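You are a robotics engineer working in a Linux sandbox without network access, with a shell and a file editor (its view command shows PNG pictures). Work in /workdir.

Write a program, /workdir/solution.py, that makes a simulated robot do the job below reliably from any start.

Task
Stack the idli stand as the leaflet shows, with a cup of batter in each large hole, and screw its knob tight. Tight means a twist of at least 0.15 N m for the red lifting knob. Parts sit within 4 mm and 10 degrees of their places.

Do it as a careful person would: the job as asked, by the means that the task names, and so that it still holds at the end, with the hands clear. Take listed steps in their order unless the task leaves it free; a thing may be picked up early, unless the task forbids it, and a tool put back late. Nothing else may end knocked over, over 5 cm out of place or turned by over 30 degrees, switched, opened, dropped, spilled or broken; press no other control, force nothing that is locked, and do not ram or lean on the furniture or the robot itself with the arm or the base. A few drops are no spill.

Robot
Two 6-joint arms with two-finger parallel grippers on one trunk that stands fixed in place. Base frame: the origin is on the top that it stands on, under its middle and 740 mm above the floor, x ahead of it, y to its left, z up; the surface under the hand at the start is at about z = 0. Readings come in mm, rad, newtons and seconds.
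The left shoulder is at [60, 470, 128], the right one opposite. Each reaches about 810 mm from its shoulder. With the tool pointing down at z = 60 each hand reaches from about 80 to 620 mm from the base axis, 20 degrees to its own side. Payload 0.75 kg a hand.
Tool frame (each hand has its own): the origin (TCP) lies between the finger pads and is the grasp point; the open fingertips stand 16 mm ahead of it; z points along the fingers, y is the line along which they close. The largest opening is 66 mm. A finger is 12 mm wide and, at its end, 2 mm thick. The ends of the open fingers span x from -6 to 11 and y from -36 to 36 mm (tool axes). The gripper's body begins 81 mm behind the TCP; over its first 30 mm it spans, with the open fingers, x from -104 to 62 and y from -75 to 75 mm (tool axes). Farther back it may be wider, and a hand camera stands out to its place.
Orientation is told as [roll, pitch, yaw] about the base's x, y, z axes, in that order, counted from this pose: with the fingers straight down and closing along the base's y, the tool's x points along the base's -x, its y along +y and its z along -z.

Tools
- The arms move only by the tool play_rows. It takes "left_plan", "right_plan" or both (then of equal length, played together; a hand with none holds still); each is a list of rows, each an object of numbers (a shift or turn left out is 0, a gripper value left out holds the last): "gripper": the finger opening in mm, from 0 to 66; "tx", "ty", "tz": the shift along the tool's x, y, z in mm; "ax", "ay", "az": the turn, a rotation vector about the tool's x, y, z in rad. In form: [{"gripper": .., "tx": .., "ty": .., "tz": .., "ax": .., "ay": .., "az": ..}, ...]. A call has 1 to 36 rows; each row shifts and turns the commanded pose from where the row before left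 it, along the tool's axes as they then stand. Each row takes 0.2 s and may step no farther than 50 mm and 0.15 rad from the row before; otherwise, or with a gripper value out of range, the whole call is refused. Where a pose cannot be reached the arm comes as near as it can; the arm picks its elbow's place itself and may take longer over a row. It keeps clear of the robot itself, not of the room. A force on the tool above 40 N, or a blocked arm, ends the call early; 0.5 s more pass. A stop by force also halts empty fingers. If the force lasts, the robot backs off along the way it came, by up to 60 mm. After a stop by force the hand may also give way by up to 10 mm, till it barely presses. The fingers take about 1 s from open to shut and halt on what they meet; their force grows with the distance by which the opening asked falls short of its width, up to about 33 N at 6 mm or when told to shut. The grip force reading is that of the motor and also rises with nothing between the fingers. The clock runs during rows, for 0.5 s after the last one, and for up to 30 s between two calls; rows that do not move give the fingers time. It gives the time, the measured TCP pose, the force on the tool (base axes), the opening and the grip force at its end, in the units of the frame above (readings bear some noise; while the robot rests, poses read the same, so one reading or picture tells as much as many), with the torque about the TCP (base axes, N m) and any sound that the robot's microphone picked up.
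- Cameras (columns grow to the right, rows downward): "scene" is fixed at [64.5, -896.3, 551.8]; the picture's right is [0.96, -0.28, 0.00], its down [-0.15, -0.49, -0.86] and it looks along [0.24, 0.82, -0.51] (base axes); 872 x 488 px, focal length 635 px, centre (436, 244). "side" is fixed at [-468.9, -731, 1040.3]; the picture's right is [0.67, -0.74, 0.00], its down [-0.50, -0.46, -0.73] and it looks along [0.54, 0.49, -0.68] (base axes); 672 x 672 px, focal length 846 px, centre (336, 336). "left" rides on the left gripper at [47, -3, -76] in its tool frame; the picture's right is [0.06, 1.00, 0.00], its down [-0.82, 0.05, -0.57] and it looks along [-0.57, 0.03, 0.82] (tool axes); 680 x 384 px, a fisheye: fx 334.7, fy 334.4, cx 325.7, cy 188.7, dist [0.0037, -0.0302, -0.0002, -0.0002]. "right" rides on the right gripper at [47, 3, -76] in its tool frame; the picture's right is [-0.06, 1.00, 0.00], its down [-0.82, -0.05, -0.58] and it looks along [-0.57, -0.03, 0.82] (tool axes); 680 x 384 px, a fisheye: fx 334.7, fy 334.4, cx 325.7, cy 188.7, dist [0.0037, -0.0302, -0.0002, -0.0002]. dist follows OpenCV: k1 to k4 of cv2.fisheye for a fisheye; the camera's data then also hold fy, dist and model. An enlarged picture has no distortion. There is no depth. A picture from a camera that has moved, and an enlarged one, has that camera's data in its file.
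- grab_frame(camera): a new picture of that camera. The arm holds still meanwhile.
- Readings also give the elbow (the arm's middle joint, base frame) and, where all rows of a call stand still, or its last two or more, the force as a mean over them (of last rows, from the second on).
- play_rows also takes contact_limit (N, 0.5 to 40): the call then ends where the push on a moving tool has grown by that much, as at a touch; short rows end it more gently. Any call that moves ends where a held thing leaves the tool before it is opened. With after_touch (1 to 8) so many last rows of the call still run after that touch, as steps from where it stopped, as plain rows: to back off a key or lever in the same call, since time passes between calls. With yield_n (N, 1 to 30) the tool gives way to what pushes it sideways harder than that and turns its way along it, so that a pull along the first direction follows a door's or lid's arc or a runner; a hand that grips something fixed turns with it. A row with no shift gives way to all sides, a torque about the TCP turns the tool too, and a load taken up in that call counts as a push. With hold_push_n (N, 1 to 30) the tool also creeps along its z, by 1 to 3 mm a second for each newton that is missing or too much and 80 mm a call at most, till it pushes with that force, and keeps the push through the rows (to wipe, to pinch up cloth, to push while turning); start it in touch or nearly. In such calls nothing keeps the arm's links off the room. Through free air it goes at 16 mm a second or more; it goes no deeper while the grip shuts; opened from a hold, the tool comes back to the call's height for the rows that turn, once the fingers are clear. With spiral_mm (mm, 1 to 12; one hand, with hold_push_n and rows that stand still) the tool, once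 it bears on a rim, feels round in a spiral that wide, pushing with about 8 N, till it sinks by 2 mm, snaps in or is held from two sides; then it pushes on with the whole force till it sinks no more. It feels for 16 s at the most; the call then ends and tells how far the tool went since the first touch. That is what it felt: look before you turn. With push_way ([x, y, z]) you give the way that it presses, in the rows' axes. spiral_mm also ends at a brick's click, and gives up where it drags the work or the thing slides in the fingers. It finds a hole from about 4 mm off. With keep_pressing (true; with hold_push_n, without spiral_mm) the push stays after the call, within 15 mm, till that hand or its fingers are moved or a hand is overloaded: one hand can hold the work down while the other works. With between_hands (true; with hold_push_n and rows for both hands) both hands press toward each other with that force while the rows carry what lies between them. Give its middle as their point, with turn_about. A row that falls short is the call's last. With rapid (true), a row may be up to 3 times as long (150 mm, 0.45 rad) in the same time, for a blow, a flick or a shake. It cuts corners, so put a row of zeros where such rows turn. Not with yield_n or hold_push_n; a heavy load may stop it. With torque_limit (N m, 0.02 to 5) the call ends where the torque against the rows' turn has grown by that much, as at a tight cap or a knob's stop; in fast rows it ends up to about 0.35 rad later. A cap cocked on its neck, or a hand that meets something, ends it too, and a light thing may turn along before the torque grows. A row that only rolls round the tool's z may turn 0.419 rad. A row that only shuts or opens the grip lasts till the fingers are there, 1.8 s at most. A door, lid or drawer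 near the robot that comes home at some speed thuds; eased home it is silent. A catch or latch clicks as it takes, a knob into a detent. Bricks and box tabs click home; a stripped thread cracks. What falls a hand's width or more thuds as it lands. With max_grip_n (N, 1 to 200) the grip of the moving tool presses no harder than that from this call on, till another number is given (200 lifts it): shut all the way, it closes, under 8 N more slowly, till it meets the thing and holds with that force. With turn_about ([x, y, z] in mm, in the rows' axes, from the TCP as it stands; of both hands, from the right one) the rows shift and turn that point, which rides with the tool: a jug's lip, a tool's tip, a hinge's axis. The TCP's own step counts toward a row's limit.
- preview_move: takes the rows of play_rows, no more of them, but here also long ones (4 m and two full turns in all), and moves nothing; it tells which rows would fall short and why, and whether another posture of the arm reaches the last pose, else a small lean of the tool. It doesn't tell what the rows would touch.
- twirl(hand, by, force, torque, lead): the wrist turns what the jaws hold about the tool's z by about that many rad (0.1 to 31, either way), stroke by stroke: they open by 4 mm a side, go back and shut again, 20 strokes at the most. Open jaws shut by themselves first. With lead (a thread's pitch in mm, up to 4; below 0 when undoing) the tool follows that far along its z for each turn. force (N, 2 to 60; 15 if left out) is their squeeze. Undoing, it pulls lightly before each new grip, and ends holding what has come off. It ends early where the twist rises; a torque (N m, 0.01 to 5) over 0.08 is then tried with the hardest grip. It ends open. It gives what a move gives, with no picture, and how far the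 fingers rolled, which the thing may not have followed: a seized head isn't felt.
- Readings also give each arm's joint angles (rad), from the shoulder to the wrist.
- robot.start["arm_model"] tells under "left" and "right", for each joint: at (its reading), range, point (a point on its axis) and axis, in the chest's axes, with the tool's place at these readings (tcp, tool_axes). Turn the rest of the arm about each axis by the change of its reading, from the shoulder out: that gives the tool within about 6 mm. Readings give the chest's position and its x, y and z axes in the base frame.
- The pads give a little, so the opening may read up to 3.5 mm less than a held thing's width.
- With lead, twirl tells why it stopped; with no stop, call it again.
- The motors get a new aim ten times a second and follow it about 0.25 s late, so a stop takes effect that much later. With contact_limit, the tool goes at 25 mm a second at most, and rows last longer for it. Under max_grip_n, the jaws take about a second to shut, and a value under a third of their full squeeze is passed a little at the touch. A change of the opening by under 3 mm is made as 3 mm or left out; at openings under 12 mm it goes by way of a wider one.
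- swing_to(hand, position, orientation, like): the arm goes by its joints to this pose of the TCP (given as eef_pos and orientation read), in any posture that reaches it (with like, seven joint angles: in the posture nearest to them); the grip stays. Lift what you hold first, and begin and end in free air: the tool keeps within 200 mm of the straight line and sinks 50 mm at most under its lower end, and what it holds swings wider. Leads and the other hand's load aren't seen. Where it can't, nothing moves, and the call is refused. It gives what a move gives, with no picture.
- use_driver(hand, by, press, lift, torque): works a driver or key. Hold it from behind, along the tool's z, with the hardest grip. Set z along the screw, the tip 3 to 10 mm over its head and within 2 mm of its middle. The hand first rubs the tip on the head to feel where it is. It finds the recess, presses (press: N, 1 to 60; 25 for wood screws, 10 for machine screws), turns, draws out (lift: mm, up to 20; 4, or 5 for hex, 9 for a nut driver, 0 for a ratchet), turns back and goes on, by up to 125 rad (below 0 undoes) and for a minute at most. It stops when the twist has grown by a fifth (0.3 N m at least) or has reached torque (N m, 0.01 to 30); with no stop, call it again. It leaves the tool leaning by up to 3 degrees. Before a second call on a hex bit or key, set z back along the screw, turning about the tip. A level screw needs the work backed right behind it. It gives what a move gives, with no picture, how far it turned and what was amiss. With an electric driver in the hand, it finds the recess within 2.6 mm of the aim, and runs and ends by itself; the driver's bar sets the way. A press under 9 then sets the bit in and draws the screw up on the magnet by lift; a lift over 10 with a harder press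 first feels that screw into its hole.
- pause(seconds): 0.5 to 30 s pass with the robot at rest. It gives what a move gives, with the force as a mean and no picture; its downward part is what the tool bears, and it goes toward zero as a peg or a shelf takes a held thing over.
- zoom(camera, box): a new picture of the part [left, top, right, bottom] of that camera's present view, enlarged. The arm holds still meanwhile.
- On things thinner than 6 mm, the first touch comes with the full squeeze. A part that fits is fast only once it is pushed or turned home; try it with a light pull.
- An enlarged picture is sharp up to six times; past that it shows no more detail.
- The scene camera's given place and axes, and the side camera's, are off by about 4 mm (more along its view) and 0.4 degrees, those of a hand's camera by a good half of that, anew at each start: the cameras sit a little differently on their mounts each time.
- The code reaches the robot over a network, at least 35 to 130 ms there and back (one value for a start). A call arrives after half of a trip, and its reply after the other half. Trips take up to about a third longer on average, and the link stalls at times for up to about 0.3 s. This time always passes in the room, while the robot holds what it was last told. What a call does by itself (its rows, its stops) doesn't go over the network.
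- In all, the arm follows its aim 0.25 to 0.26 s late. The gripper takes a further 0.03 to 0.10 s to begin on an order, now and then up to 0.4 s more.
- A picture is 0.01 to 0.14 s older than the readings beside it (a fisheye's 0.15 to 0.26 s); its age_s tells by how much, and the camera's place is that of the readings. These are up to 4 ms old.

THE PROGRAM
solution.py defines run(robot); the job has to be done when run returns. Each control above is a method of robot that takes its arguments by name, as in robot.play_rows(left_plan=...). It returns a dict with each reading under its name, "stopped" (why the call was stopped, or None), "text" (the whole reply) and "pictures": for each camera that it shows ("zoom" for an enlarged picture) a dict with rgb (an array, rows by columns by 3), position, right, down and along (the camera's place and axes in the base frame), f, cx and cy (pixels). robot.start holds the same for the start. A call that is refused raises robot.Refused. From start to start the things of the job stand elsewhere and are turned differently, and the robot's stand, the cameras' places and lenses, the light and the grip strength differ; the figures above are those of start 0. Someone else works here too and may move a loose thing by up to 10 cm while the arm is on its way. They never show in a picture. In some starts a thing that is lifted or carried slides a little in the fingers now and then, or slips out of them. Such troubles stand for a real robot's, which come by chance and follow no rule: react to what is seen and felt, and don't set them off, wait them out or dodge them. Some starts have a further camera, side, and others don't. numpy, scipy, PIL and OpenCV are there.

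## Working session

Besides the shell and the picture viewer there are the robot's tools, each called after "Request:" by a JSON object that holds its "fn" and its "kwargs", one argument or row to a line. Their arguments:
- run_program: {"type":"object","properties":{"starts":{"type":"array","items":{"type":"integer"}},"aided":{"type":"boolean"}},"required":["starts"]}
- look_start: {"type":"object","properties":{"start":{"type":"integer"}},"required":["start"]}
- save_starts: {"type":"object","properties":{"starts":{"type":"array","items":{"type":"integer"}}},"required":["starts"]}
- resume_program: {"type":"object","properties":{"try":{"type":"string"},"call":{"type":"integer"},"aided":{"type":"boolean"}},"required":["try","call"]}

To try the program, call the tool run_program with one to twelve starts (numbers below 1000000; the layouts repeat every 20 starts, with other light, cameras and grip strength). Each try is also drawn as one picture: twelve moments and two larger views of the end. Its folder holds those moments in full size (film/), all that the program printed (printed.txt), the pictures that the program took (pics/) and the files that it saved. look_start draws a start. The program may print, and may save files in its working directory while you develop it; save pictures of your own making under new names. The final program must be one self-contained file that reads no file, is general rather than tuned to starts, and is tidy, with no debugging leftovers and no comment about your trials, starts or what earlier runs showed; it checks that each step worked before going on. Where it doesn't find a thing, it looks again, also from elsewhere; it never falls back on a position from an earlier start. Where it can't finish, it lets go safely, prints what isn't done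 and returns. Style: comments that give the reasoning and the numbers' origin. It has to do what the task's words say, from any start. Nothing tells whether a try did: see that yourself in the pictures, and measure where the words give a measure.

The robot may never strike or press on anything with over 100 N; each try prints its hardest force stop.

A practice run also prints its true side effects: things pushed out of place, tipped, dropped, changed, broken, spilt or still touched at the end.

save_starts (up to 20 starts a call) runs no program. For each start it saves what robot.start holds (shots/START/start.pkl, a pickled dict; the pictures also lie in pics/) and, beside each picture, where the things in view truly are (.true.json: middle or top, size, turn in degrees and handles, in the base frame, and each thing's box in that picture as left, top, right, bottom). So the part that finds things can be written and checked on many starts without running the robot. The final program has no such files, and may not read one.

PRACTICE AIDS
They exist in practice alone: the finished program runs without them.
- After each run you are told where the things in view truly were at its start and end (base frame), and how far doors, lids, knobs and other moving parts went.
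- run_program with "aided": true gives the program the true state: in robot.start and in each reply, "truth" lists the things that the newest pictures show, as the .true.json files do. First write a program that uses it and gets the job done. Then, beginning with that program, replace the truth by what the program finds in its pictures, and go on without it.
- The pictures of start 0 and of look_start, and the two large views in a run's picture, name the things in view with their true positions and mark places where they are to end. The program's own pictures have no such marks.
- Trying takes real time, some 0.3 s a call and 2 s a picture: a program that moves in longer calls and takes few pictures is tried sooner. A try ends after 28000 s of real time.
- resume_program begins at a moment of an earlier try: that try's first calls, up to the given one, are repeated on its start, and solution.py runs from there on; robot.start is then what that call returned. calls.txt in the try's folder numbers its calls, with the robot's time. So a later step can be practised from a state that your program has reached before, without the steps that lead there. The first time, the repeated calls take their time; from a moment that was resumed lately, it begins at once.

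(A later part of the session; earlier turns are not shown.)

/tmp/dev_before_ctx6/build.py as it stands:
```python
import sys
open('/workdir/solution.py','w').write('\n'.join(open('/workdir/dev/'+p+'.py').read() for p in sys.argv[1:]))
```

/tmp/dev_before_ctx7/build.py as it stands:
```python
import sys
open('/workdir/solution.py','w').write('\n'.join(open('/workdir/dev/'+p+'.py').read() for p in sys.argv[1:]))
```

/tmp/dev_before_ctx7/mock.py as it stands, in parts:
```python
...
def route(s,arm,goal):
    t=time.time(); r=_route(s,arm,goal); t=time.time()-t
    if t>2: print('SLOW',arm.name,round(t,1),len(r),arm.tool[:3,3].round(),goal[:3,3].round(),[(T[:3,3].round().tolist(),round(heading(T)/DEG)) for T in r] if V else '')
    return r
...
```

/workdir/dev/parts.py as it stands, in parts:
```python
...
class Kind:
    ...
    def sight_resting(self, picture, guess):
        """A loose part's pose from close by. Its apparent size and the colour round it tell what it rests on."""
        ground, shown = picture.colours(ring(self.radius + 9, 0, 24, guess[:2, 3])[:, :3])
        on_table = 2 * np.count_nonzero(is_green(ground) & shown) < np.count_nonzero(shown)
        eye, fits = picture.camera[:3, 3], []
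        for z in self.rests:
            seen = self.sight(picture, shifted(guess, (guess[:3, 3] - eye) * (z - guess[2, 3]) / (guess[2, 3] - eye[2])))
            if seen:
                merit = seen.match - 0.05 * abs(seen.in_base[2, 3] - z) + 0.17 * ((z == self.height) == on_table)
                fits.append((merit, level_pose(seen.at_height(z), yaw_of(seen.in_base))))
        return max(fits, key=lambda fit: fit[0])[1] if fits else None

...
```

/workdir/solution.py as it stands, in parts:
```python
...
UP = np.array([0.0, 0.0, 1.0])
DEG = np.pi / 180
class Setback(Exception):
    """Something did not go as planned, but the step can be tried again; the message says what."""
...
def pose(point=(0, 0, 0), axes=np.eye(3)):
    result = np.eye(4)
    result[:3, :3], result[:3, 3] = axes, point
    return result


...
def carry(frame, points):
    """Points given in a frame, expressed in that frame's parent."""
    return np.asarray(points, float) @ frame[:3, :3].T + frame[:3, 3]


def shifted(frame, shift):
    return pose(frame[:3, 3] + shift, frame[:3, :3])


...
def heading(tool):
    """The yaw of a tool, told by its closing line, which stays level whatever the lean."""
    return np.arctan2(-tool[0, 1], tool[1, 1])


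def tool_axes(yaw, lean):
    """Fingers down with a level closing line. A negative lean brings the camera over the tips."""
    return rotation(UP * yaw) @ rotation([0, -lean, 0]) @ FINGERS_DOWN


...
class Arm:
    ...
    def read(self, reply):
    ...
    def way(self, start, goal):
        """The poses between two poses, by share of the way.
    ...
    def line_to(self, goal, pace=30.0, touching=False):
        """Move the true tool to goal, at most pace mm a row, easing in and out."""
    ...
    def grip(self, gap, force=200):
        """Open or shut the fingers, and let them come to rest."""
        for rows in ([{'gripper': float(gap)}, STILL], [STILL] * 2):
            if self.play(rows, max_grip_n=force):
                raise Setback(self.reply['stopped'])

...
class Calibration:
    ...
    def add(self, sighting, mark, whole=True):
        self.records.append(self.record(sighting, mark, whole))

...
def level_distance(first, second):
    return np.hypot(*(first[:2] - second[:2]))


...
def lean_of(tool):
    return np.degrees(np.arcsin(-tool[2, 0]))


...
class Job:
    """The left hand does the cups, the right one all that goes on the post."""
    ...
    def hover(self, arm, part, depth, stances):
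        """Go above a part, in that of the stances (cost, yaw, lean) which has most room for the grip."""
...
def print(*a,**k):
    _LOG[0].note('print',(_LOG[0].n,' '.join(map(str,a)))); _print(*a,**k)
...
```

View /workdir/pics/m.png

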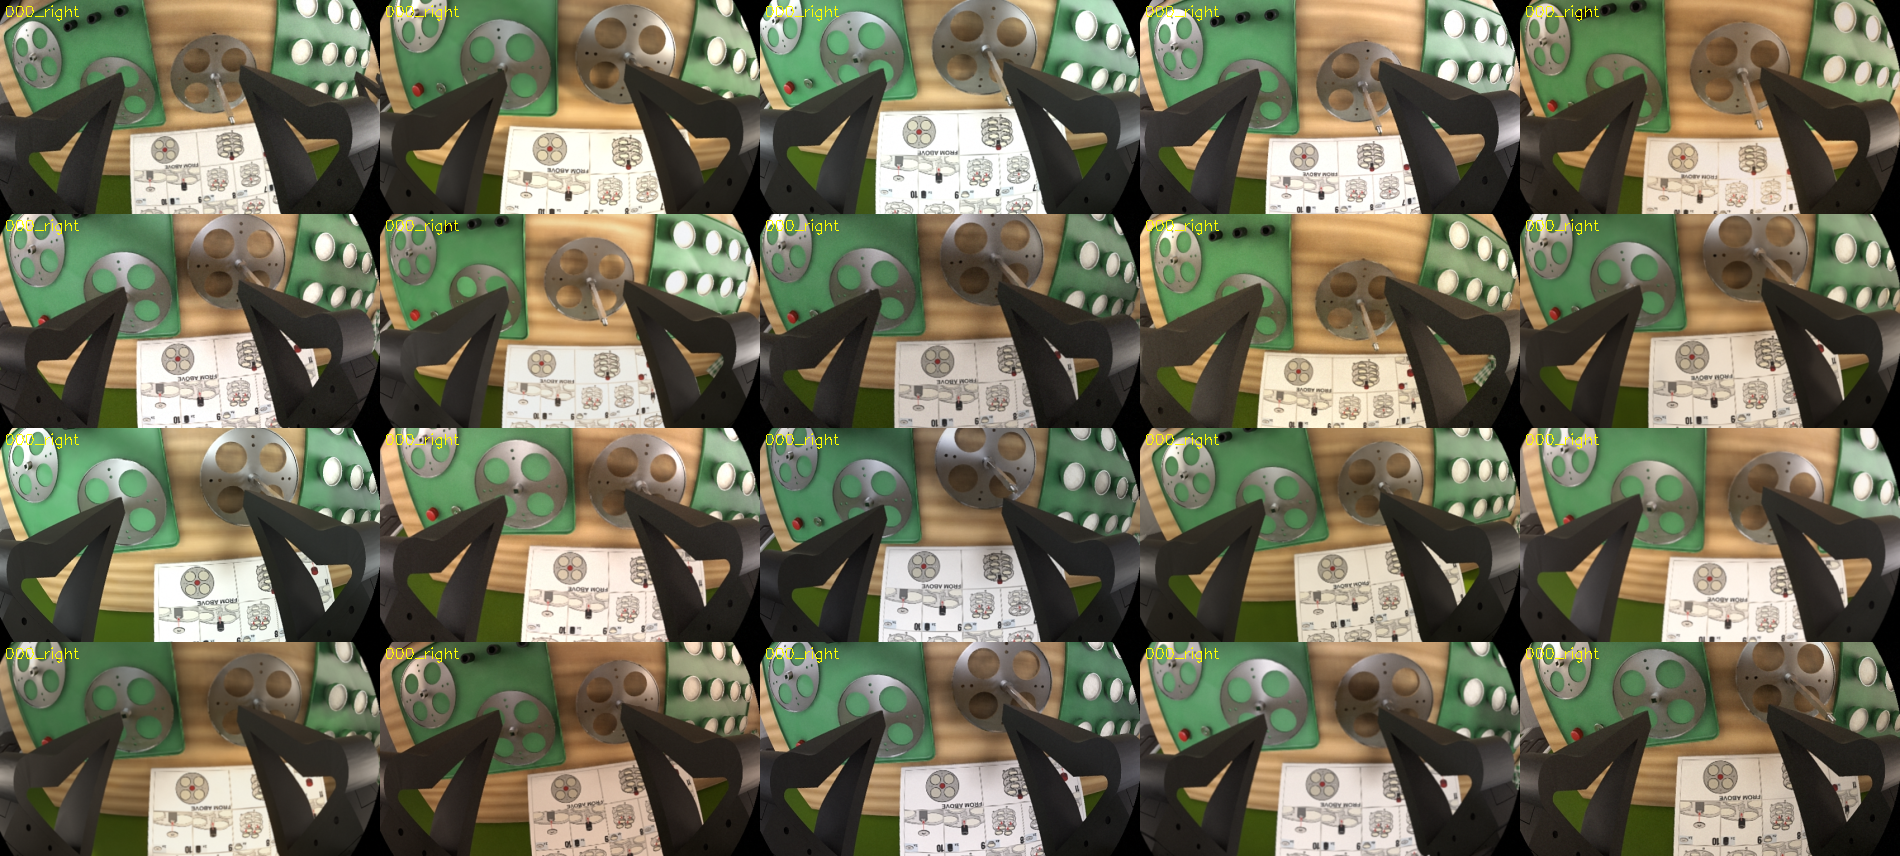

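```bash
cd /workdir && sed -i 's/merit = seen.match - 0.05 \* abs(seen.in_base\[2, 3\] - z) + 0.17 \*/merit = seen.match - 0.1 * abs(seen.in_base[2, 3] - z) + 0.25 */' dev/parts.py && grep -n "merit = seen" dev/parts.py && cat > dev/faults.py <<'E'

# ---- dev only: the program drops parts itself, mid-carry
_approach=Job.approach; _F={'n':0}
def _ap(s,arm,hover,sight):
    if 'plan' not in _F:
        g=np.random.default_rng(int(abs(s.left.robot.start['left_eef_pos'][0]*1000+s.left.robot.start['right_eef_pos'][1]*77)))
        _F['plan']={int(g.choice([0,1,2,3,6,7,8,9])):g.uniform(0.1,.6), int(g.choice([4,10,16])):g.uniform(0,.4), int(g.choice([14,15,17,18])):g.uniform(0.2,1)}; _F['g']=g; _F['done']=set()
    k=len(_F['done'])
    if k in _F['plan']:
        share=_F['plan'].pop(k); goal=hover(); R=s.scene.route(arm,goal); P=[arm.tool]+R
        L=np.cumsum([0]+[np.linalg.norm(a[:3,3]-b[:3,3])+1 for a,b in zip(P,P[1:])]); d=share*L[-1]
        for i,T in enumerate(R):
            if L[i+1]<d: arm.line_to(T,20)
            else: arm.line_to(arm.way(arm.tool,T)((d-L[i])/(L[i+1]-L[i])),20); break
        T=arm.tool
        try: arm.line_to(shifted(pose(T[:3,3],tool_axes(heading(T),(lean_of(T)+_F['g'].uniform(0,25))*DEG)),UP*4),10)
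        except Setback: pass
        h=s.scene.held[arm]; print('INJECT',h.kind.name,round(share,2),carry(arm.tool,h.point).round(),'off post',round(level_distance(carry(arm.tool,h.point),s.scene.stand.tip[:3,3])))
        arm.grip(66); raise Setback('injected drop')
    return _approach(s,arm,hover,sight)
Job.approach=_ap
_persist=Job.persist
def _ps(s,name,arm,step):
    _persist(s,name,arm,step)
    if 'done' in _F: _F['done'].add(name)
Job.persist=_ps
TRIES=6
E
timeout 300 python3 dev/mock.py 5 && python3 dev/build.py core parts scene survey job faults log && python3 -c "import ast;ast.parse(open('solution.py').read())"
```

```text
114:                merit = seen.match - 0.1 * abs(seen.in_base[2, 3] - z) + 0.25 * ((z == self.height) == on_table)
== start 5 stand grip 90.00000000000001 20.0
CUP [ 36.1 -36.1] -29.000000000000004 18.0
CUP [-36.1 -36.1] -29.000000000000004 -162.00000000000003
SLOW left 7.0 3 [341. 179.  84.] [193. -42.  81.] [([193.0, -42.0, 251.0], 167), ([193.0, -42.0, 161.0], -163), ([193.0, -42.0, 81.0], -163)]
CUP [36.1 36.1] -29.000000000000004 72.0
CUP [-36.1  36.1] -24.000000000000004 150.0
THREAD spacer 174.0
over [ 0. -0.  0.] 174.99703348588517
THREAD plate 174.0
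over [0. 0. 0.] 175.98012073589123
CUP [ 36.1 -36.1] -29.000000000000004 18.0
CUP [-36.1 -36.1] -29.000000000000004 -162.00000000000003
SLOW left 5.9 3 [452. 265.  84.] [193. -43. 125.] [([193.0, -43.0, 245.0], 167), ([193.0, -43.0, 175.0], -163), ([193.0, -43.0, 125.0], -163)]
CUP [-36.1  36.1] -29.000000000000004 138.0
CUP [36.1 36.1] -29.000000000000004 59.99999999999999
THREAD spacer 174.0
over [ 0. -0. -0.] 175.00950986040615
THREAD plate 174.0
over [-0.  0. -0.] 175.9850804946589
CUP [ 36.1 -36.1] -29.000000000000004 150.0
CUP [-36.1 -36.1] -17.999999999999996 54.0
CUP [-36.1  36.1] -29.000000000000004 138.0
CUP [36.1 36.1] -29.000000000000004 59.99999999999999
THREAD spacer 174.0
over [-0.  0. -0.] 174.01355095091247
THREAD washer 168.0
over [-0. -0. -0.] 168.02363227716643
stroke True 2.373496350202888 [0, 0, 0.09] [0, 0, 0] 28.5
stroke True 2.3734743217607903 [0, 0, 0.09] [0, 0, 0] 28.5
stroke True 2.373469138018871 [0, 0, 0.09] [0, 0, 0] 28.5
stroke True 2.373465417509021 [0, 0, 0.09] [0, 0, 0] 28.5
stroke True 2.3734618221469725 [0, 0, 0.09] [0, 0, 0] 28.5
stroke True 2.3734582371632293 [0, 0, 0.09] [0, 0, 0] 28.5
stroke False 2.3734546529002074 [0, 0, 0.4] [0, 0, 0] 28.5
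twists 0.09 [0.  0.3 0.3] 2.4134351868954007 [0, 0, 0]
Done: the stand is stacked and its knob is tight.
   calls 420 pics 110 clock 1122 cpu 44
```

Request:
{"fn": "run_program", "kwargs": {
  "starts": [21,22,31,32,35,36,37,38],
  "aided": true
}}

```text
start 21: the program ran to its end; ended at 1583 s after 710 calls; force stops 0; side effects: none; picture: runs/019_start21/film.png
truly, at the start (base frame, mm): idli stand base middle [384.0, 9.0, 82.0], turned -92.0 degrees; idli cup middle [249.0, 474.0, 19.0], turned -93.0 degrees; idli cup middle [245.0, 382.0, 19.0], turned -93.0 degrees; idli cup middle [240.0, 290.0, 19.0], turned -93.0 degrees; idli cup middle [236.0, 198.0, 19.0], turned -93.0 degrees; black spacer middle [242.0, -150.0, 18.0], turned -89.0 degrees; holed idli plate middle [415.0, -207.0, 13.0], turned -89.0 degrees; idli cup middle [354.0, 469.0, 19.0], turned -93.0 degrees; idli cup middle [349.0, 377.0, 19.0], turned -93.0 degrees; idli cup middle [345.0, 286.0, 19.0], turned -93.0 degrees; idli cup middle [341.0, 194.0, 19.0], turned -93.0 degrees; black spacer middle [242.0, -205.0, 18.0], turned -89.0 degrees; holed idli plate middle [282.0, -396.0, 13.0], turned -89.0 degrees; idli cup middle [459.0, 465.0, 19.0], turned -93.0 degrees; idli cup middle [454.0, 373.0, 19.0], turned -93.0 degrees; idli cup middle [450.0, 281.0, 19.0], turned -93.0 degrees
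truly, at the end (base frame, mm): idli stand base middle [219.0, -2.0, 82.0], turned -69.0 degrees; idli cup middle [264.0, -23.0, 109.0], turned 23.0 degrees; idli cup middle [173.0, 20.0, 65.0], turned 34.0 degrees; idli cup middle [240.0, 45.0, 22.0], turned 138.0 degrees; idli cup middle [265.0, -23.0, 22.0], turned 56.0 degrees; black spacer middle [219.0, -2.0, 51.0], turned 36.0 degrees; holed idli plate middle [219.0, -2.0, 73.0], turned -70.0 degrees; idli cup middle [173.0, 20.0, 109.0], turned -7.0 degrees; idli cup middle [240.0, 45.0, 65.0], turned -158.0 degrees; idli cup middle [197.0, -47.0, 65.0], turned 106.0 degrees; idli cup middle [198.0, -47.0, 22.0], turned 95.0 degrees; black spacer middle [219.0, -2.0, 95.0], turned 44.0 degrees; holed idli plate middle [219.0, -1.0, 117.0], turned -70.0 degrees; idli cup middle [240.0, 45.0, 109.0], turned -168.0 degrees; idli cup middle [198.0, -48.0, 109.0], turned -41.0 degrees; idli cup middle [265.0, -23.0, 65.0], turned 95.0 degrees
INJECT cup 0.57 [240. 102. 118.] off post 102
Setback at cup 1 of tier 1: injected drop
Setback at cup 1 of tier 1: the cup is not in its place
INJECT cup 0.29 [200. 358. 109.] off post 356
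Setback at cup 3 of tier 3: injected drop
Setback at cup 3 of tier 3: the cup is not in its place
INJECT spacer 0.1 [ 232. -259.   93.] off post 261
Setback at spacer 3: injected drop
Setback at spacer 3: the spacer is not in its place
Done: the stand is stacked and its knob is tight.

start 22: the program ran to its end; ended at 1226 s after 476 calls; force stops 0; side effects: none; picture: runs/019_start22/film.png
truly, at the start (base frame, mm): idli stand base middle [407.0, 6.0, 82.0], turned -96.0 degrees; idli cup middle [250.0, 470.0, 19.0], turned -93.0 degrees; idli cup middle [245.0, 378.0, 19.0], turned -93.0 degrees; idli cup middle [240.0, 286.0, 19.0], turned -93.0 degrees; idli cup middle [235.0, 194.0, 19.0], turned -93.0 degrees; black spacer middle [239.0, -167.0, 18.0], turned -88.0 degrees; holed idli plate middle [414.0, -221.0, 13.0], turned -88.0 degrees; idli cup middle [355.0, 464.0, 19.0], turned -93.0 degrees; idli cup middle [350.0, 373.0, 19.0], turned -93.0 degrees; idli cup middle [345.0, 281.0, 19.0], turned -93.0 degrees; idli cup middle [340.0, 189.0, 19.0], turned -93.0 degrees; black spacer middle [241.0, -222.0, 18.0], turned -88.0 degrees; holed idli plate middle [284.0, -412.0, 13.0], turned -88.0 degrees; idli cup middle [460.0, 459.0, 19.0], turned -93.0 degrees; idli cup middle [455.0, 367.0, 19.0], turned -93.0 degrees; idli cup middle [450.0, 275.0, 19.0], turned -93.0 degrees
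truly, at the end (base frame, mm): idli stand base middle [216.0, 8.0, 82.0], turned -75.0 degrees; idli cup middle [250.0, 470.0, 19.0], turned -93.0 degrees; idli cup middle [245.0, 378.0, 19.0], turned -93.0 degrees; idli cup middle [240.0, 286.0, 19.0], turned -93.0 degrees; idli cup middle [259.0, -17.0, 22.0], turned 118.0 degrees; black spacer middle [239.0, -167.0, 18.0], turned -88.0 degrees; holed idli plate middle [414.0, -221.0, 13.0], turned -88.0 degrees; idli cup middle [355.0, 464.0, 19.0], turned -93.0 degrees; idli cup middle [350.0, 373.0, 19.0], turned -93.0 degrees; idli cup middle [345.0, 281.0, 19.0], turned -93.0 degrees; idli cup middle [179.0, 35.0, 35.0], turned 105.0 degrees; black spacer middle [241.0, -222.0, 18.0], turned -88.0 degrees; holed idli plate middle [284.0, -412.0, 13.0], turned -88.0 degrees; idli cup middle [460.0, 459.0, 19.0], turned -93.0 degrees; idli cup middle [455.0, 367.0, 19.0], turned -93.0 degrees; idli cup middle [450.0, 275.0, 19.0], turned -93.0 degrees
INJECT cup 0.58 [239.   7. 227.] off post 22
Setback at cup 2 of tier 1: injected drop
Setback at cup 2 of tier 1: the cup is not in its place
Setback at cup 2 of tier 1: the cup is not in its place
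Setback at cup 2 of tier 1: the cup is not in its place
Setback at cup 2 of tier 1: the cup is not in its place
Setback at cup 2 of tier 1: the cup is not in its place
Not done: cup 2 of tier 1 and all that follows, as it failed 6 times.

start 31: the program ran to its end; ended at 1629 s after 753 calls; force stops 0; side effects: none; picture: runs/019_start31/film.png
truly, at the start (base frame, mm): idli stand base middle [397.0, -3.0, 82.0], turned -92.0 degrees; idli cup middle [236.0, 452.0, 19.0], turned -88.0 degrees; idli cup middle [239.0, 360.0, 19.0], turned -88.0 degrees; idli cup middle [242.0, 268.0, 19.0], turned -88.0 degrees; idli cup middle [244.0, 176.0, 19.0], turned -88.0 degrees; black spacer middle [238.0, -159.0, 18.0], turned -88.0 degrees; holed idli plate middle [414.0, -213.0, 13.0], turned -88.0 degrees; idli cup middle [341.0, 455.0, 19.0], turned -88.0 degrees; idli cup middle [344.0, 363.0, 19.0], turned -88.0 degrees; idli cup middle [347.0, 271.0, 19.0], turned -88.0 degrees; idli cup middle [349.0, 179.0, 19.0], turned -88.0 degrees; black spacer middle [240.0, -214.0, 18.0], turned -88.0 degrees; holed idli plate middle [285.0, -405.0, 13.0], turned -88.0 degrees; idli cup middle [446.0, 459.0, 19.0], turned -88.0 degrees; idli cup middle [449.0, 367.0, 19.0], turned -88.0 degrees; idli cup middle [452.0, 275.0, 19.0], turned -88.0 degrees
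truly, at the end (base frame, mm): idli stand base middle [226.0, 5.0, 82.0], turned -72.0 degrees; idli cup middle [204.0, -41.0, 109.0], turned -100.0 degrees; idli cup middle [247.0, 50.0, 66.0], turned -29.0 degrees; idli cup middle [249.0, 51.0, 22.0], turned 147.0 degrees; idli cup middle [271.0, -18.0, 22.0], turned 127.0 degrees; black spacer middle [225.0, 5.0, 52.0], turned 27.0 degrees; holed idli plate middle [225.0, 5.0, 74.0], turned -71.0 degrees; idli cup middle [248.0, 51.0, 109.0], turned -73.0 degrees; idli cup middle [179.0, 28.0, 66.0], turned -10.0 degrees; idli cup middle [271.0, -18.0, 66.0], turned -65.0 degrees; idli cup middle [203.0, -40.0, 22.0], turned 93.0 degrees; black spacer middle [226.0, 4.0, 95.0], turned 111.0 degrees; holed idli plate middle [225.0, 5.0, 117.0], turned -70.0 degrees; idli cup middle [179.0, 26.0, 109.0], turned -5.0 degrees; idli cup middle [272.0, -17.0, 110.0], turned 65.0 degrees; idli cup middle [203.0, -40.0, 66.0], turned 92.0 degrees
INJECT cup 0.13 [200. 381.  89.] off post 376
Setback at cup 3 of tier 2: injected drop
Setback at cup 3 of tier 2: the cup is not in its place
INJECT spacer 0.12 [ 238. -208.   94.] off post 214
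Setback at spacer 2: injected drop
Setback at spacer 2: the spacer is not in its place
INJECT knob 0.67 [ 318. -118.  163.] off post 157
Setback at setting the knob on: injected drop
Setback at setting the knob on: the knob is not in its place
Setback at setting the knob on: the knob does not go onto the stud
Setback at setting the knob on: the knob does not go onto the stud
Setback at setting the knob on: the knob does not go onto the stud
Setback at setting the knob on: the knob does not go onto the stud
Not done: setting the knob on and all that follows, as it failed 6 times.

start 32: the program ran to its end; ended at 1623 s after 744 calls; force stops 4, the hardest at 41 N; side effects: none; picture: runs/019_start32/film.png
truly, at the start (base frame, mm): idli stand base middle [359.0, -1.0, 82.0], turned -98.0 degrees; idli cup middle [262.0, 453.0, 19.0], turned -90.0 degrees; idli cup middle [262.0, 361.0, 19.0], turned -90.0 degrees; idli cup middle [262.0, 269.0, 19.0], turned -90.0 degrees; idli cup middle [262.0, 177.0, 19.0], turned -90.0 degrees; black spacer middle [261.0, -165.0, 18.0], turned -90.0 degrees; holed idli plate middle [435.0, -224.0, 13.0], turned -90.0 degrees; idli cup middle [367.0, 453.0, 19.0], turned -90.0 degrees; idli cup middle [367.0, 361.0, 19.0], turned -90.0 degrees; idli cup middle [367.0, 269.0, 19.0], turned -90.0 degrees; idli cup middle [367.0, 177.0, 19.0], turned -90.0 degrees; black spacer middle [262.0, -220.0, 18.0], turned -90.0 degrees; holed idli plate middle [300.0, -412.0, 13.0], turned -90.0 degrees; idli cup middle [472.0, 453.0, 19.0], turned -90.0 degrees; idli cup middle [472.0, 361.0, 19.0], turned -90.0 degrees; idli cup middle [472.0, 269.0, 19.0], turned -90.0 degrees
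truly, at the end (base frame, mm): idli stand base middle [227.0, 4.0, 82.0], turned -77.0 degrees; idli cup middle [270.0, -21.0, 109.0], turned 54.0 degrees; idli cup middle [183.0, 30.0, 110.0], turned 85.0 degrees; idli cup middle [253.0, 47.0, 22.0], turned 140.0 degrees; idli cup middle [269.0, -23.0, 22.0], turned 121.0 degrees; holed idli plate middle [226.0, 4.0, 74.0], turned -77.0 degrees; idli cup middle [201.0, -40.0, 109.0], turned 175.0 degrees; idli cup middle [253.0, 47.0, 66.0], turned 140.0 degrees; idli cup middle [184.0, 30.0, 22.0], turned -11.0 degrees; idli cup middle [199.0, -40.0, 22.0], turned 96.0 degrees; black spacer middle [227.0, 4.0, 96.0], turned 28.0 degrees; holed idli plate middle [226.0, 4.0, 117.0], turned -76.0 degrees; idli cup middle [252.0, 48.0, 110.0], turned -70.0 degrees; idli cup middle [184.0, 32.0, 66.0], turned -121.0 degrees; idli cup middle [199.0, -38.0, 65.0], turned 63.0 degrees; idli cup middle [269.0, -23.0, 65.0], turned -179.0 degrees
INJECT cup 0.44 [338. 298. 117.] off post 316
Setback at cup 4 of tier 2: injected drop
Setback at cup 4 of tier 2: the cup is not in its place
INJECT spacer 0.08 [ 256. -213.   89.] off post 220
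Setback at spacer 2: injected drop
Setback at spacer 2: the spacer is not in its place
Setback at spacer 2: right hand out of reach, approached as far as the arm can
INJECT washer 0.61 [ 338. -111.  135.] off post 164
Setback at the washer: injected drop
Setback at the washer: the washer is not in its place
Setback at the washer: stopped in row 6 (right hand): the force on the tool passed its limit at 41 N (the readings are from after the stop); the commanded pose is now the measured one
Setback at the washer: stopped in row 7 (right hand): the force on the tool passed its limit at 41 N (the readings are from after the stop); the commanded pose is now the measured one
Setback at the washer: stopped in row 7 (right hand): the force on the tool passed its limit at 40 N (the readings are from after the stop); the commanded pose is now the measured one
Setback at the washer: stopped in row 9 (right hand): the force on the tool passed its limit at 40 N (the readings are from after the stop); the commanded pose is now the measured one
Not done: the washer and all that follows, as it failed 6 times.

start 35: the program ran to its end; ended at 1565 s after 730 calls; force stops 0; side effects: none; picture: runs/019_start35/film.png
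truly, at the start (base frame, mm): idli stand base middle [396.0, -3.0, 82.0], turned -90.0 degrees; idli cup middle [262.0, 453.0, 19.0], turned -90.0 degrees; idli cup middle [262.0, 361.0, 19.0], turned -90.0 degrees; idli cup middle [262.0, 269.0, 19.0], turned -90.0 degrees; idli cup middle [262.0, 177.0, 19.0], turned -90.0 degrees; black spacer middle [236.0, -188.0, 18.0], turned -86.0 degrees; holed idli plate middle [413.0, -237.0, 13.0], turned -86.0 degrees; idli cup middle [367.0, 453.0, 19.0], turned -90.0 degrees; idli cup middle [367.0, 361.0, 19.0], turned -90.0 degrees; idli cup middle [367.0, 269.0, 19.0], turned -90.0 degrees; idli cup middle [367.0, 177.0, 19.0], turned -90.0 degrees; black spacer middle [240.0, -243.0, 18.0], turned -86.0 degrees; holed idli plate middle [289.0, -432.0, 13.0], turned -86.0 degrees; idli cup middle [472.0, 453.0, 19.0], turned -90.0 degrees; idli cup middle [472.0, 361.0, 19.0], turned -90.0 degrees; idli cup middle [472.0, 269.0, 19.0], turned -90.0 degrees
truly, at the end (base frame, mm): idli stand base middle [222.0, 7.0, 82.0], turned -71.0 degrees; idli cup middle [201.0, -38.0, 109.0], turned -36.0 degrees; idli cup middle [268.0, -15.0, 65.0], turned -71.0 degrees; idli cup middle [244.0, 54.0, 110.0], turned -122.0 degrees; idli cup middle [201.0, -38.0, 22.0], turned -55.0 degrees; holed idli plate middle [222.0, 7.0, 74.0], turned -70.0 degrees; idli cup middle [268.0, -14.0, 109.0], turned 25.0 degrees; idli cup middle [244.0, 53.0, 66.0], turned 145.0 degrees; idli cup middle [176.0, 30.0, 22.0], turned 43.0 degrees; idli cup middle [267.0, -15.0, 22.0], turned 90.0 degrees; black spacer middle [222.0, 8.0, 95.0], turned 37.0 degrees; holed idli plate middle [222.0, 8.0, 117.0], turned -160.0 degrees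; idli cup middle [175.0, 29.0, 110.0], turned -90.0 degrees; idli cup middle [176.0, 29.0, 66.0], turned -12.0 degrees; idli cup middle [201.0, -39.0, 65.0], turned 73.0 degrees; idli cup middle [244.0, 54.0, 22.0], turned 150.0 degrees
INJECT cup 0.4 [255. 261.  94.] off post 258
Setback at cup 3 of tier 1: injected drop
Setback at cup 3 of tier 1: the cup is not in its place
INJECT spacer 0.24 [ 244. -283.  112.] off post 288
Setback at spacer 3: injected drop
Setback at spacer 3: the spacer is not in its place
INJECT knob 0.87 [230. -53. 192.] off post 59
Setback at setting the knob on: injected drop
Setback at setting the knob on: the knob is not in its place
Setback at setting the knob on: the right hand has no room or reach at [ 254. -107.   62.]
Setback at setting the knob on: the right hand has no room or reach at [ 254. -107.   62.]
Setback at setting the knob on: the right hand has no room or reach at [ 254. -107.   62.]
Setback at setting the knob on: the right hand has no room or reach at [ 254. -107.   62.]
Not done: setting the knob on and all that follows, as it failed 6 times.

start 36: the program ran to its end; ended at 1582 s after 729 calls; force stops 0; side effects: none; picture: runs/019_start36/film.png
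truly, at the start (base frame, mm): idli stand base middle [393.0, -41.0, 82.0], turned -84.0 degrees; idli cup middle [259.0, 407.0, 19.0], turned -90.0 degrees; idli cup middle [258.0, 315.0, 19.0], turned -90.0 degrees; idli cup middle [258.0, 223.0, 19.0], turned -90.0 degrees; idli cup middle [258.0, 131.0, 19.0], turned -90.0 degrees; black spacer middle [253.0, -206.0, 18.0], turned -89.0 degrees; holed idli plate middle [428.0, -262.0, 13.0], turned -89.0 degrees; idli cup middle [364.0, 407.0, 19.0], turned -90.0 degrees; idli cup middle [363.0, 315.0, 19.0], turned -90.0 degrees; idli cup middle [363.0, 223.0, 19.0], turned -90.0 degrees; idli cup middle [363.0, 131.0, 19.0], turned -90.0 degrees; black spacer middle [255.0, -261.0, 18.0], turned -89.0 degrees; holed idli plate middle [296.0, -452.0, 13.0], turned -89.0 degrees; idli cup middle [469.0, 407.0, 19.0], turned -90.0 degrees; idli cup middle [468.0, 315.0, 19.0], turned -90.0 degrees; idli cup middle [468.0, 223.0, 19.0], turned -90.0 degrees
truly, at the end (base frame, mm): idli stand base middle [212.0, -25.0, 82.0], turned -68.0 degrees; idli cup middle [187.0, -69.0, 109.0], turned -141.0 degrees; idli cup middle [188.0, -69.0, 65.0], turned 94.0 degrees; idli cup middle [166.0, -5.0, 22.0], turned 35.0 degrees; idli cup middle [192.0, -71.0, 22.0], turned -57.0 degrees; black spacer middle [212.0, -24.0, 51.0], turned 29.0 degrees; holed idli plate middle [212.0, -25.0, 73.0], turned 107.0 degrees; idli cup middle [236.0, 20.0, 109.0], turned -46.0 degrees; idli cup middle [167.0, -1.0, 65.0], turned -9.0 degrees; idli cup middle [231.0, 22.0, 22.0], turned -133.0 degrees; idli cup middle [258.0, -44.0, 22.0], turned 93.0 degrees; holed idli plate middle [212.0, -25.0, 117.0], turned -73.0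 degrees; idli cup middle [167.0, 0.0, 109.0], turned 3.0 degrees; idli cup middle [256.0, -49.0, 109.0], turned 63.0 degrees; idli cup middle [236.0, 20.0, 65.0], turned -43.0 degrees; idli cup middle [257.0, -48.0, 65.0], turned -162.0 degrees
INJECT cup 0.59 [339.  24. 116.] off post 127
Setback at cup 1 of tier 2: injected drop
Setback at cup 1 of tier 2: the cup is not in its place
Setback at cup 3 of tier 2: the cup was no longer where it had been seen
INJECT spacer 0.27 [ 257. -218.  116.] off post 204
Setback at spacer 2: injected drop
Setback at spacer 2: the spacer is not in its place
INJECT cup 0.4 [340. 244. 124.] off post 287
Setback at cup 3 of tier 3: injected drop
Setback at cup 3 of tier 3: the cup is not in its place
Done: the stand is stacked and its knob is tight.

start 37: the program ran to its end; ended at 1428 s after 659 calls; force stops 0; side effects: none; picture: runs/019_start37/film.png
truly, at the start (base frame, mm): idli stand base middle [375.0, -2.0, 82.0], turned -90.0 degrees; idli cup middle [251.0, 457.0, 19.0], turned -88.0 degrees; idli cup middle [254.0, 365.0, 19.0], turned -88.0 degrees; idli cup middle [256.0, 273.0, 19.0], turned -88.0 degrees; idli cup middle [259.0, 181.0, 19.0], turned -88.0 degrees; black spacer middle [256.0, -170.0, 18.0], turned -90.0 degrees; holed idli plate middle [429.0, -230.0, 13.0], turned -90.0 degrees; idli cup middle [356.0, 460.0, 19.0], turned -88.0 degrees; idli cup middle [359.0, 368.0, 19.0], turned -88.0 degrees; idli cup middle [361.0, 276.0, 19.0], turned -88.0 degrees; idli cup middle [364.0, 184.0, 19.0], turned -88.0 degrees; black spacer middle [256.0, -225.0, 18.0], turned -90.0 degrees; holed idli plate middle [293.0, -417.0, 13.0], turned -90.0 degrees; idli cup middle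 [461.0, 463.0, 19.0], turned -88.0 degrees; idli cup middle [464.0, 371.0, 19.0], turned -88.0 degrees; idli cup middle [466.0, 279.0, 19.0], turned -88.0 degrees
truly, at the end (base frame, mm): idli stand base middle [217.0, 5.0, 82.0], turned -71.0 degrees; idli cup middle [195.0, -39.0, 109.0], turned -32.0 degrees; idli cup middle [240.0, 52.0, 110.0], turned 36.0 degrees; idli cup middle [239.0, 51.0, 22.0], turned 140.0 degrees; idli cup middle [262.0, -17.0, 22.0], turned 85.0 degrees; holed idli plate middle [217.0, 6.0, 74.0], turned -71.0 degrees; idli cup middle [262.0, -17.0, 109.0], turned 29.0 degrees; idli cup middle [240.0, 51.0, 66.0], turned 147.0 degrees; idli cup middle [172.0, 28.0, 22.0], turned -10.0 degrees; idli cup middle [195.0, -40.0, 22.0], turned 99.0 degrees; black spacer middle [217.0, 5.0, 95.0], turned 35.0 degrees; holed idli plate middle [217.0, 6.0, 117.0], turned -71.0 degrees; idli cup middle [172.0, 28.0, 110.0], turned -79.0 degrees; idli cup middle [171.0, 28.0, 66.0], turned -13.0 degrees; idli cup middle [195.0, -40.0, 65.0], turned 62.0 degrees; idli cup middle [262.0, -17.0, 65.0], turned 44.0 degrees
INJECT cup 0.42 [260. 209.  93.] off post 209
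Setback at cup 1 of tier 1: injected drop
Setback at cup 1 of tier 1: the cup is not in its place
Setback at cup 2 of tier 2: stopped in row 8 (left hand): the held thing left the tool; the commanded pose is now the measured one
Setback at cup 2 of tier 2: the cup is not in its place
INJECT cup 0.85 [180. 104. 168.] off post 108
Setback at cup 3 of tier 3: injected drop
Setback at cup 3 of tier 3: the cup is not in its place
INJECT spacer 0.31 [ 256. -257.  121.] off post 264
Setback at spacer 3: injected drop
Setback at spacer 3: the spacer is not in its place
Setback at spacer 3: the spacer is not in its place
Setback at spacer 3: the spacer was no longer where it had been seen
Setback at spacer 3: the right hand has no room or reach at [357. -75.  62.]
Setback at spacer 3: the right hand has no room or reach at [357. -76.  62.]
Not done: spacer 3 and all that follows, as it failed 6 times.

start 38: the program ran to its end; ended at 1875 s after 847 calls; force stops 0; side effects: none; picture: runs/019_start38/film.png
truly, at the start (base frame, mm): idli stand base middle [404.0, -8.0, 82.0], turned -81.0 degrees; idli cup middle [250.0, 444.0, 19.0], turned -89.0 degrees; idli cup middle [251.0, 352.0, 19.0], turned -89.0 degrees; idli cup middle [253.0, 260.0, 19.0], turned -89.0 degrees; idli cup middle [254.0, 168.0, 19.0], turned -89.0 degrees; black spacer middle [233.0, -183.0, 18.0], turned -86.0 degrees; holed idli plate middle [410.0, -231.0, 13.0], turned -86.0 degrees; idli cup middle [355.0, 445.0, 19.0], turned -89.0 degrees; idli cup middle [356.0, 353.0, 19.0], turned -89.0 degrees; idli cup middle [358.0, 261.0, 19.0], turned -89.0 degrees; idli cup middle [359.0, 169.0, 19.0], turned -89.0 degrees; black spacer middle [237.0, -238.0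, 18.0], turned -86.0 degrees; holed idli plate middle [287.0, -427.0, 13.0], turned -86.0 degrees; idli cup middle [460.0, 447.0, 19.0], turned -89.0 degrees; idli cup middle [461.0, 355.0, 19.0], turned -89.0 degrees; idli cup middle [463.0, 263.0, 19.0], turned -89.0 degrees
truly, at the end (base frame, mm): idli stand base middle [220.0, 6.0, 82.0], turned -70.0 degrees; idli cup middle [266.0, -16.0, 110.0], turned 26.0 degrees; idli cup middle [266.0, -15.0, 66.0], turned 91.0 degrees; idli cup middle [173.0, 27.0, 22.0], turned -75.0 degrees; idli cup middle [198.0, -40.0, 22.0], turned -54.0 degrees; black spacer middle [220.0, 6.0, 52.0], turned 38.0 degrees; holed idli plate middle [220.0, 6.0, 74.0], turned -70.0 degrees; idli cup middle [425.0, 229.0, 28.0], turned -137.0 degrees; idli cup middle [240.0, 52.0, 66.0], turned -149.0 degrees; idli cup middle [241.0, 52.0, 22.0], turned 157.0 degrees; idli cup middle [266.0, -16.0, 22.0], turned 91.0 degrees; black spacer middle [220.0, 6.0, 96.0], turned -32.0 degrees; holed idli plate middle [220.0, 5.0, 118.0], turned -70.0 degrees; idli cup middle [173.0, 27.0, 110.0], turned 146.0 degrees; idli cup middle [198.0, -40.0, 107.0], turned -36.0 degrees; idli cup middle [173.0, 27.0, 66.0], turned -5.0 degrees
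INJECT cup 0.43 [254. 238.  94.] off post 237
Setback at cup 3 of tier 1: injected drop
Setback at cup 3 of tier 1: the cup is not in its place
INJECT spacer 0.19 [ 241. -220.  105.] off post 225
Setback at spacer 2: injected drop
Setback at spacer 2: the spacer is not in its place
INJECT cup 0.48 [210. 369. 132.] off post 365
Setback at cup 3 of tier 3: injected drop
Setback at cup 3 of tier 3: the cup is not in its place
Setback at cup 3 of tier 3: the left hand has no room or reach at [435. 220.  90.]
Setback at cup 3 of tier 3: the left hand has no room or reach at [435. 220.  90.]
Setback at cup 4 of tier 3: the left hand has no room or reach at [436. 221.  90.]
Setback at cup 4 of tier 3: the left hand has no room or reach at [435. 221.  90.]
Setback at cup 4 of tier 3: the left hand has no room or reach at [435. 220.  90.]
Setback at cup 4 of tier 3: the fallen cup was no longer where it had been seen
Setback at cup 4 of tier 3: the fallen cup was no longer where it had been seen
Setback at cup 4 of tier 3: the left hand has no room or reach at [436. 221.  90.]
Not done: cup 4 of tier 3 and all that follows, as it failed 6 times.
```

```bash
cd /workdir && wc -l dev/*.py
```

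```text
    32 dev/base0.py
     2 dev/build.py
    11 dev/c1.py
     9 dev/c10.py
    13 dev/c11.py
     3 dev/c2.py
    18 dev/c3.py
    27 dev/c4.py
    26 dev/c5.py
    13 dev/c6.py
    26 dev/c7.py
    12 dev/c8.py
    16 dev/c9.py
   736 dev/core.py
   678 dev/core_v1.py
    45 dev/err1.py
    48 dev/err2.py
    27 dev/expA.py
    30 dev/expB.py
    24 dev/expC.py
    16 dev/expD.py
    29 dev/expE.py
    41 dev/expK.py
    42 dev/expT.py
    49 dev/expW.py
    27 dev/faults.py
    10 dev/fitview.py
    24 dev/fr1.py
    20 dev/fr2.py
    26 dev/fr3.py
    14 dev/fr4.py
     8 dev/fr5.py
    10 dev/geo1.py
    24 dev/geo2.py
    10 dev/geo3.py
    25 dev/geo4.py
   571 dev/job.py
   227 dev/job_v1.py
    21 dev/kin0.py
    50 dev/log.py
    10 dev/mkstate.py
    72 dev/mock.py
    34 dev/off.py
    17 dev/p1.py
    14 dev/p2.py
   241 dev/parts.py
   120 dev/parts_v1.py
    13 dev/q1.py
     8 dev/q2.py
    12 dev/q3.py
    14 dev/q4.py
    10 dev/q5.py
    14 dev/r1.py
    17 dev/r2.py
    12 dev/rd.py
     7 dev/s1.py
    12 dev/s2.py
    15 dev/s3.py
    15 dev/s4.py
    27 dev/s5.py
    13 dev/s6.py
   223 dev/scene.py
   136 dev/scene_v1.py
     9 dev/show.py
     3 dev/state.py
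   232 dev/survey.py
   116 dev/survey_v1.py
    46 dev/t1.py
    51 dev/t2.py
    18 dev/t3.py
    20 dev/t4.py
    24 dev/t5.py
    71 dev/vis0.py
    13 dev/w1.py
    26 dev/w2.py
    13 dev/w3.py
     8 dev/w4.py
    22 dev/w5.py
     8 dev/z1.py
  4776 total
```

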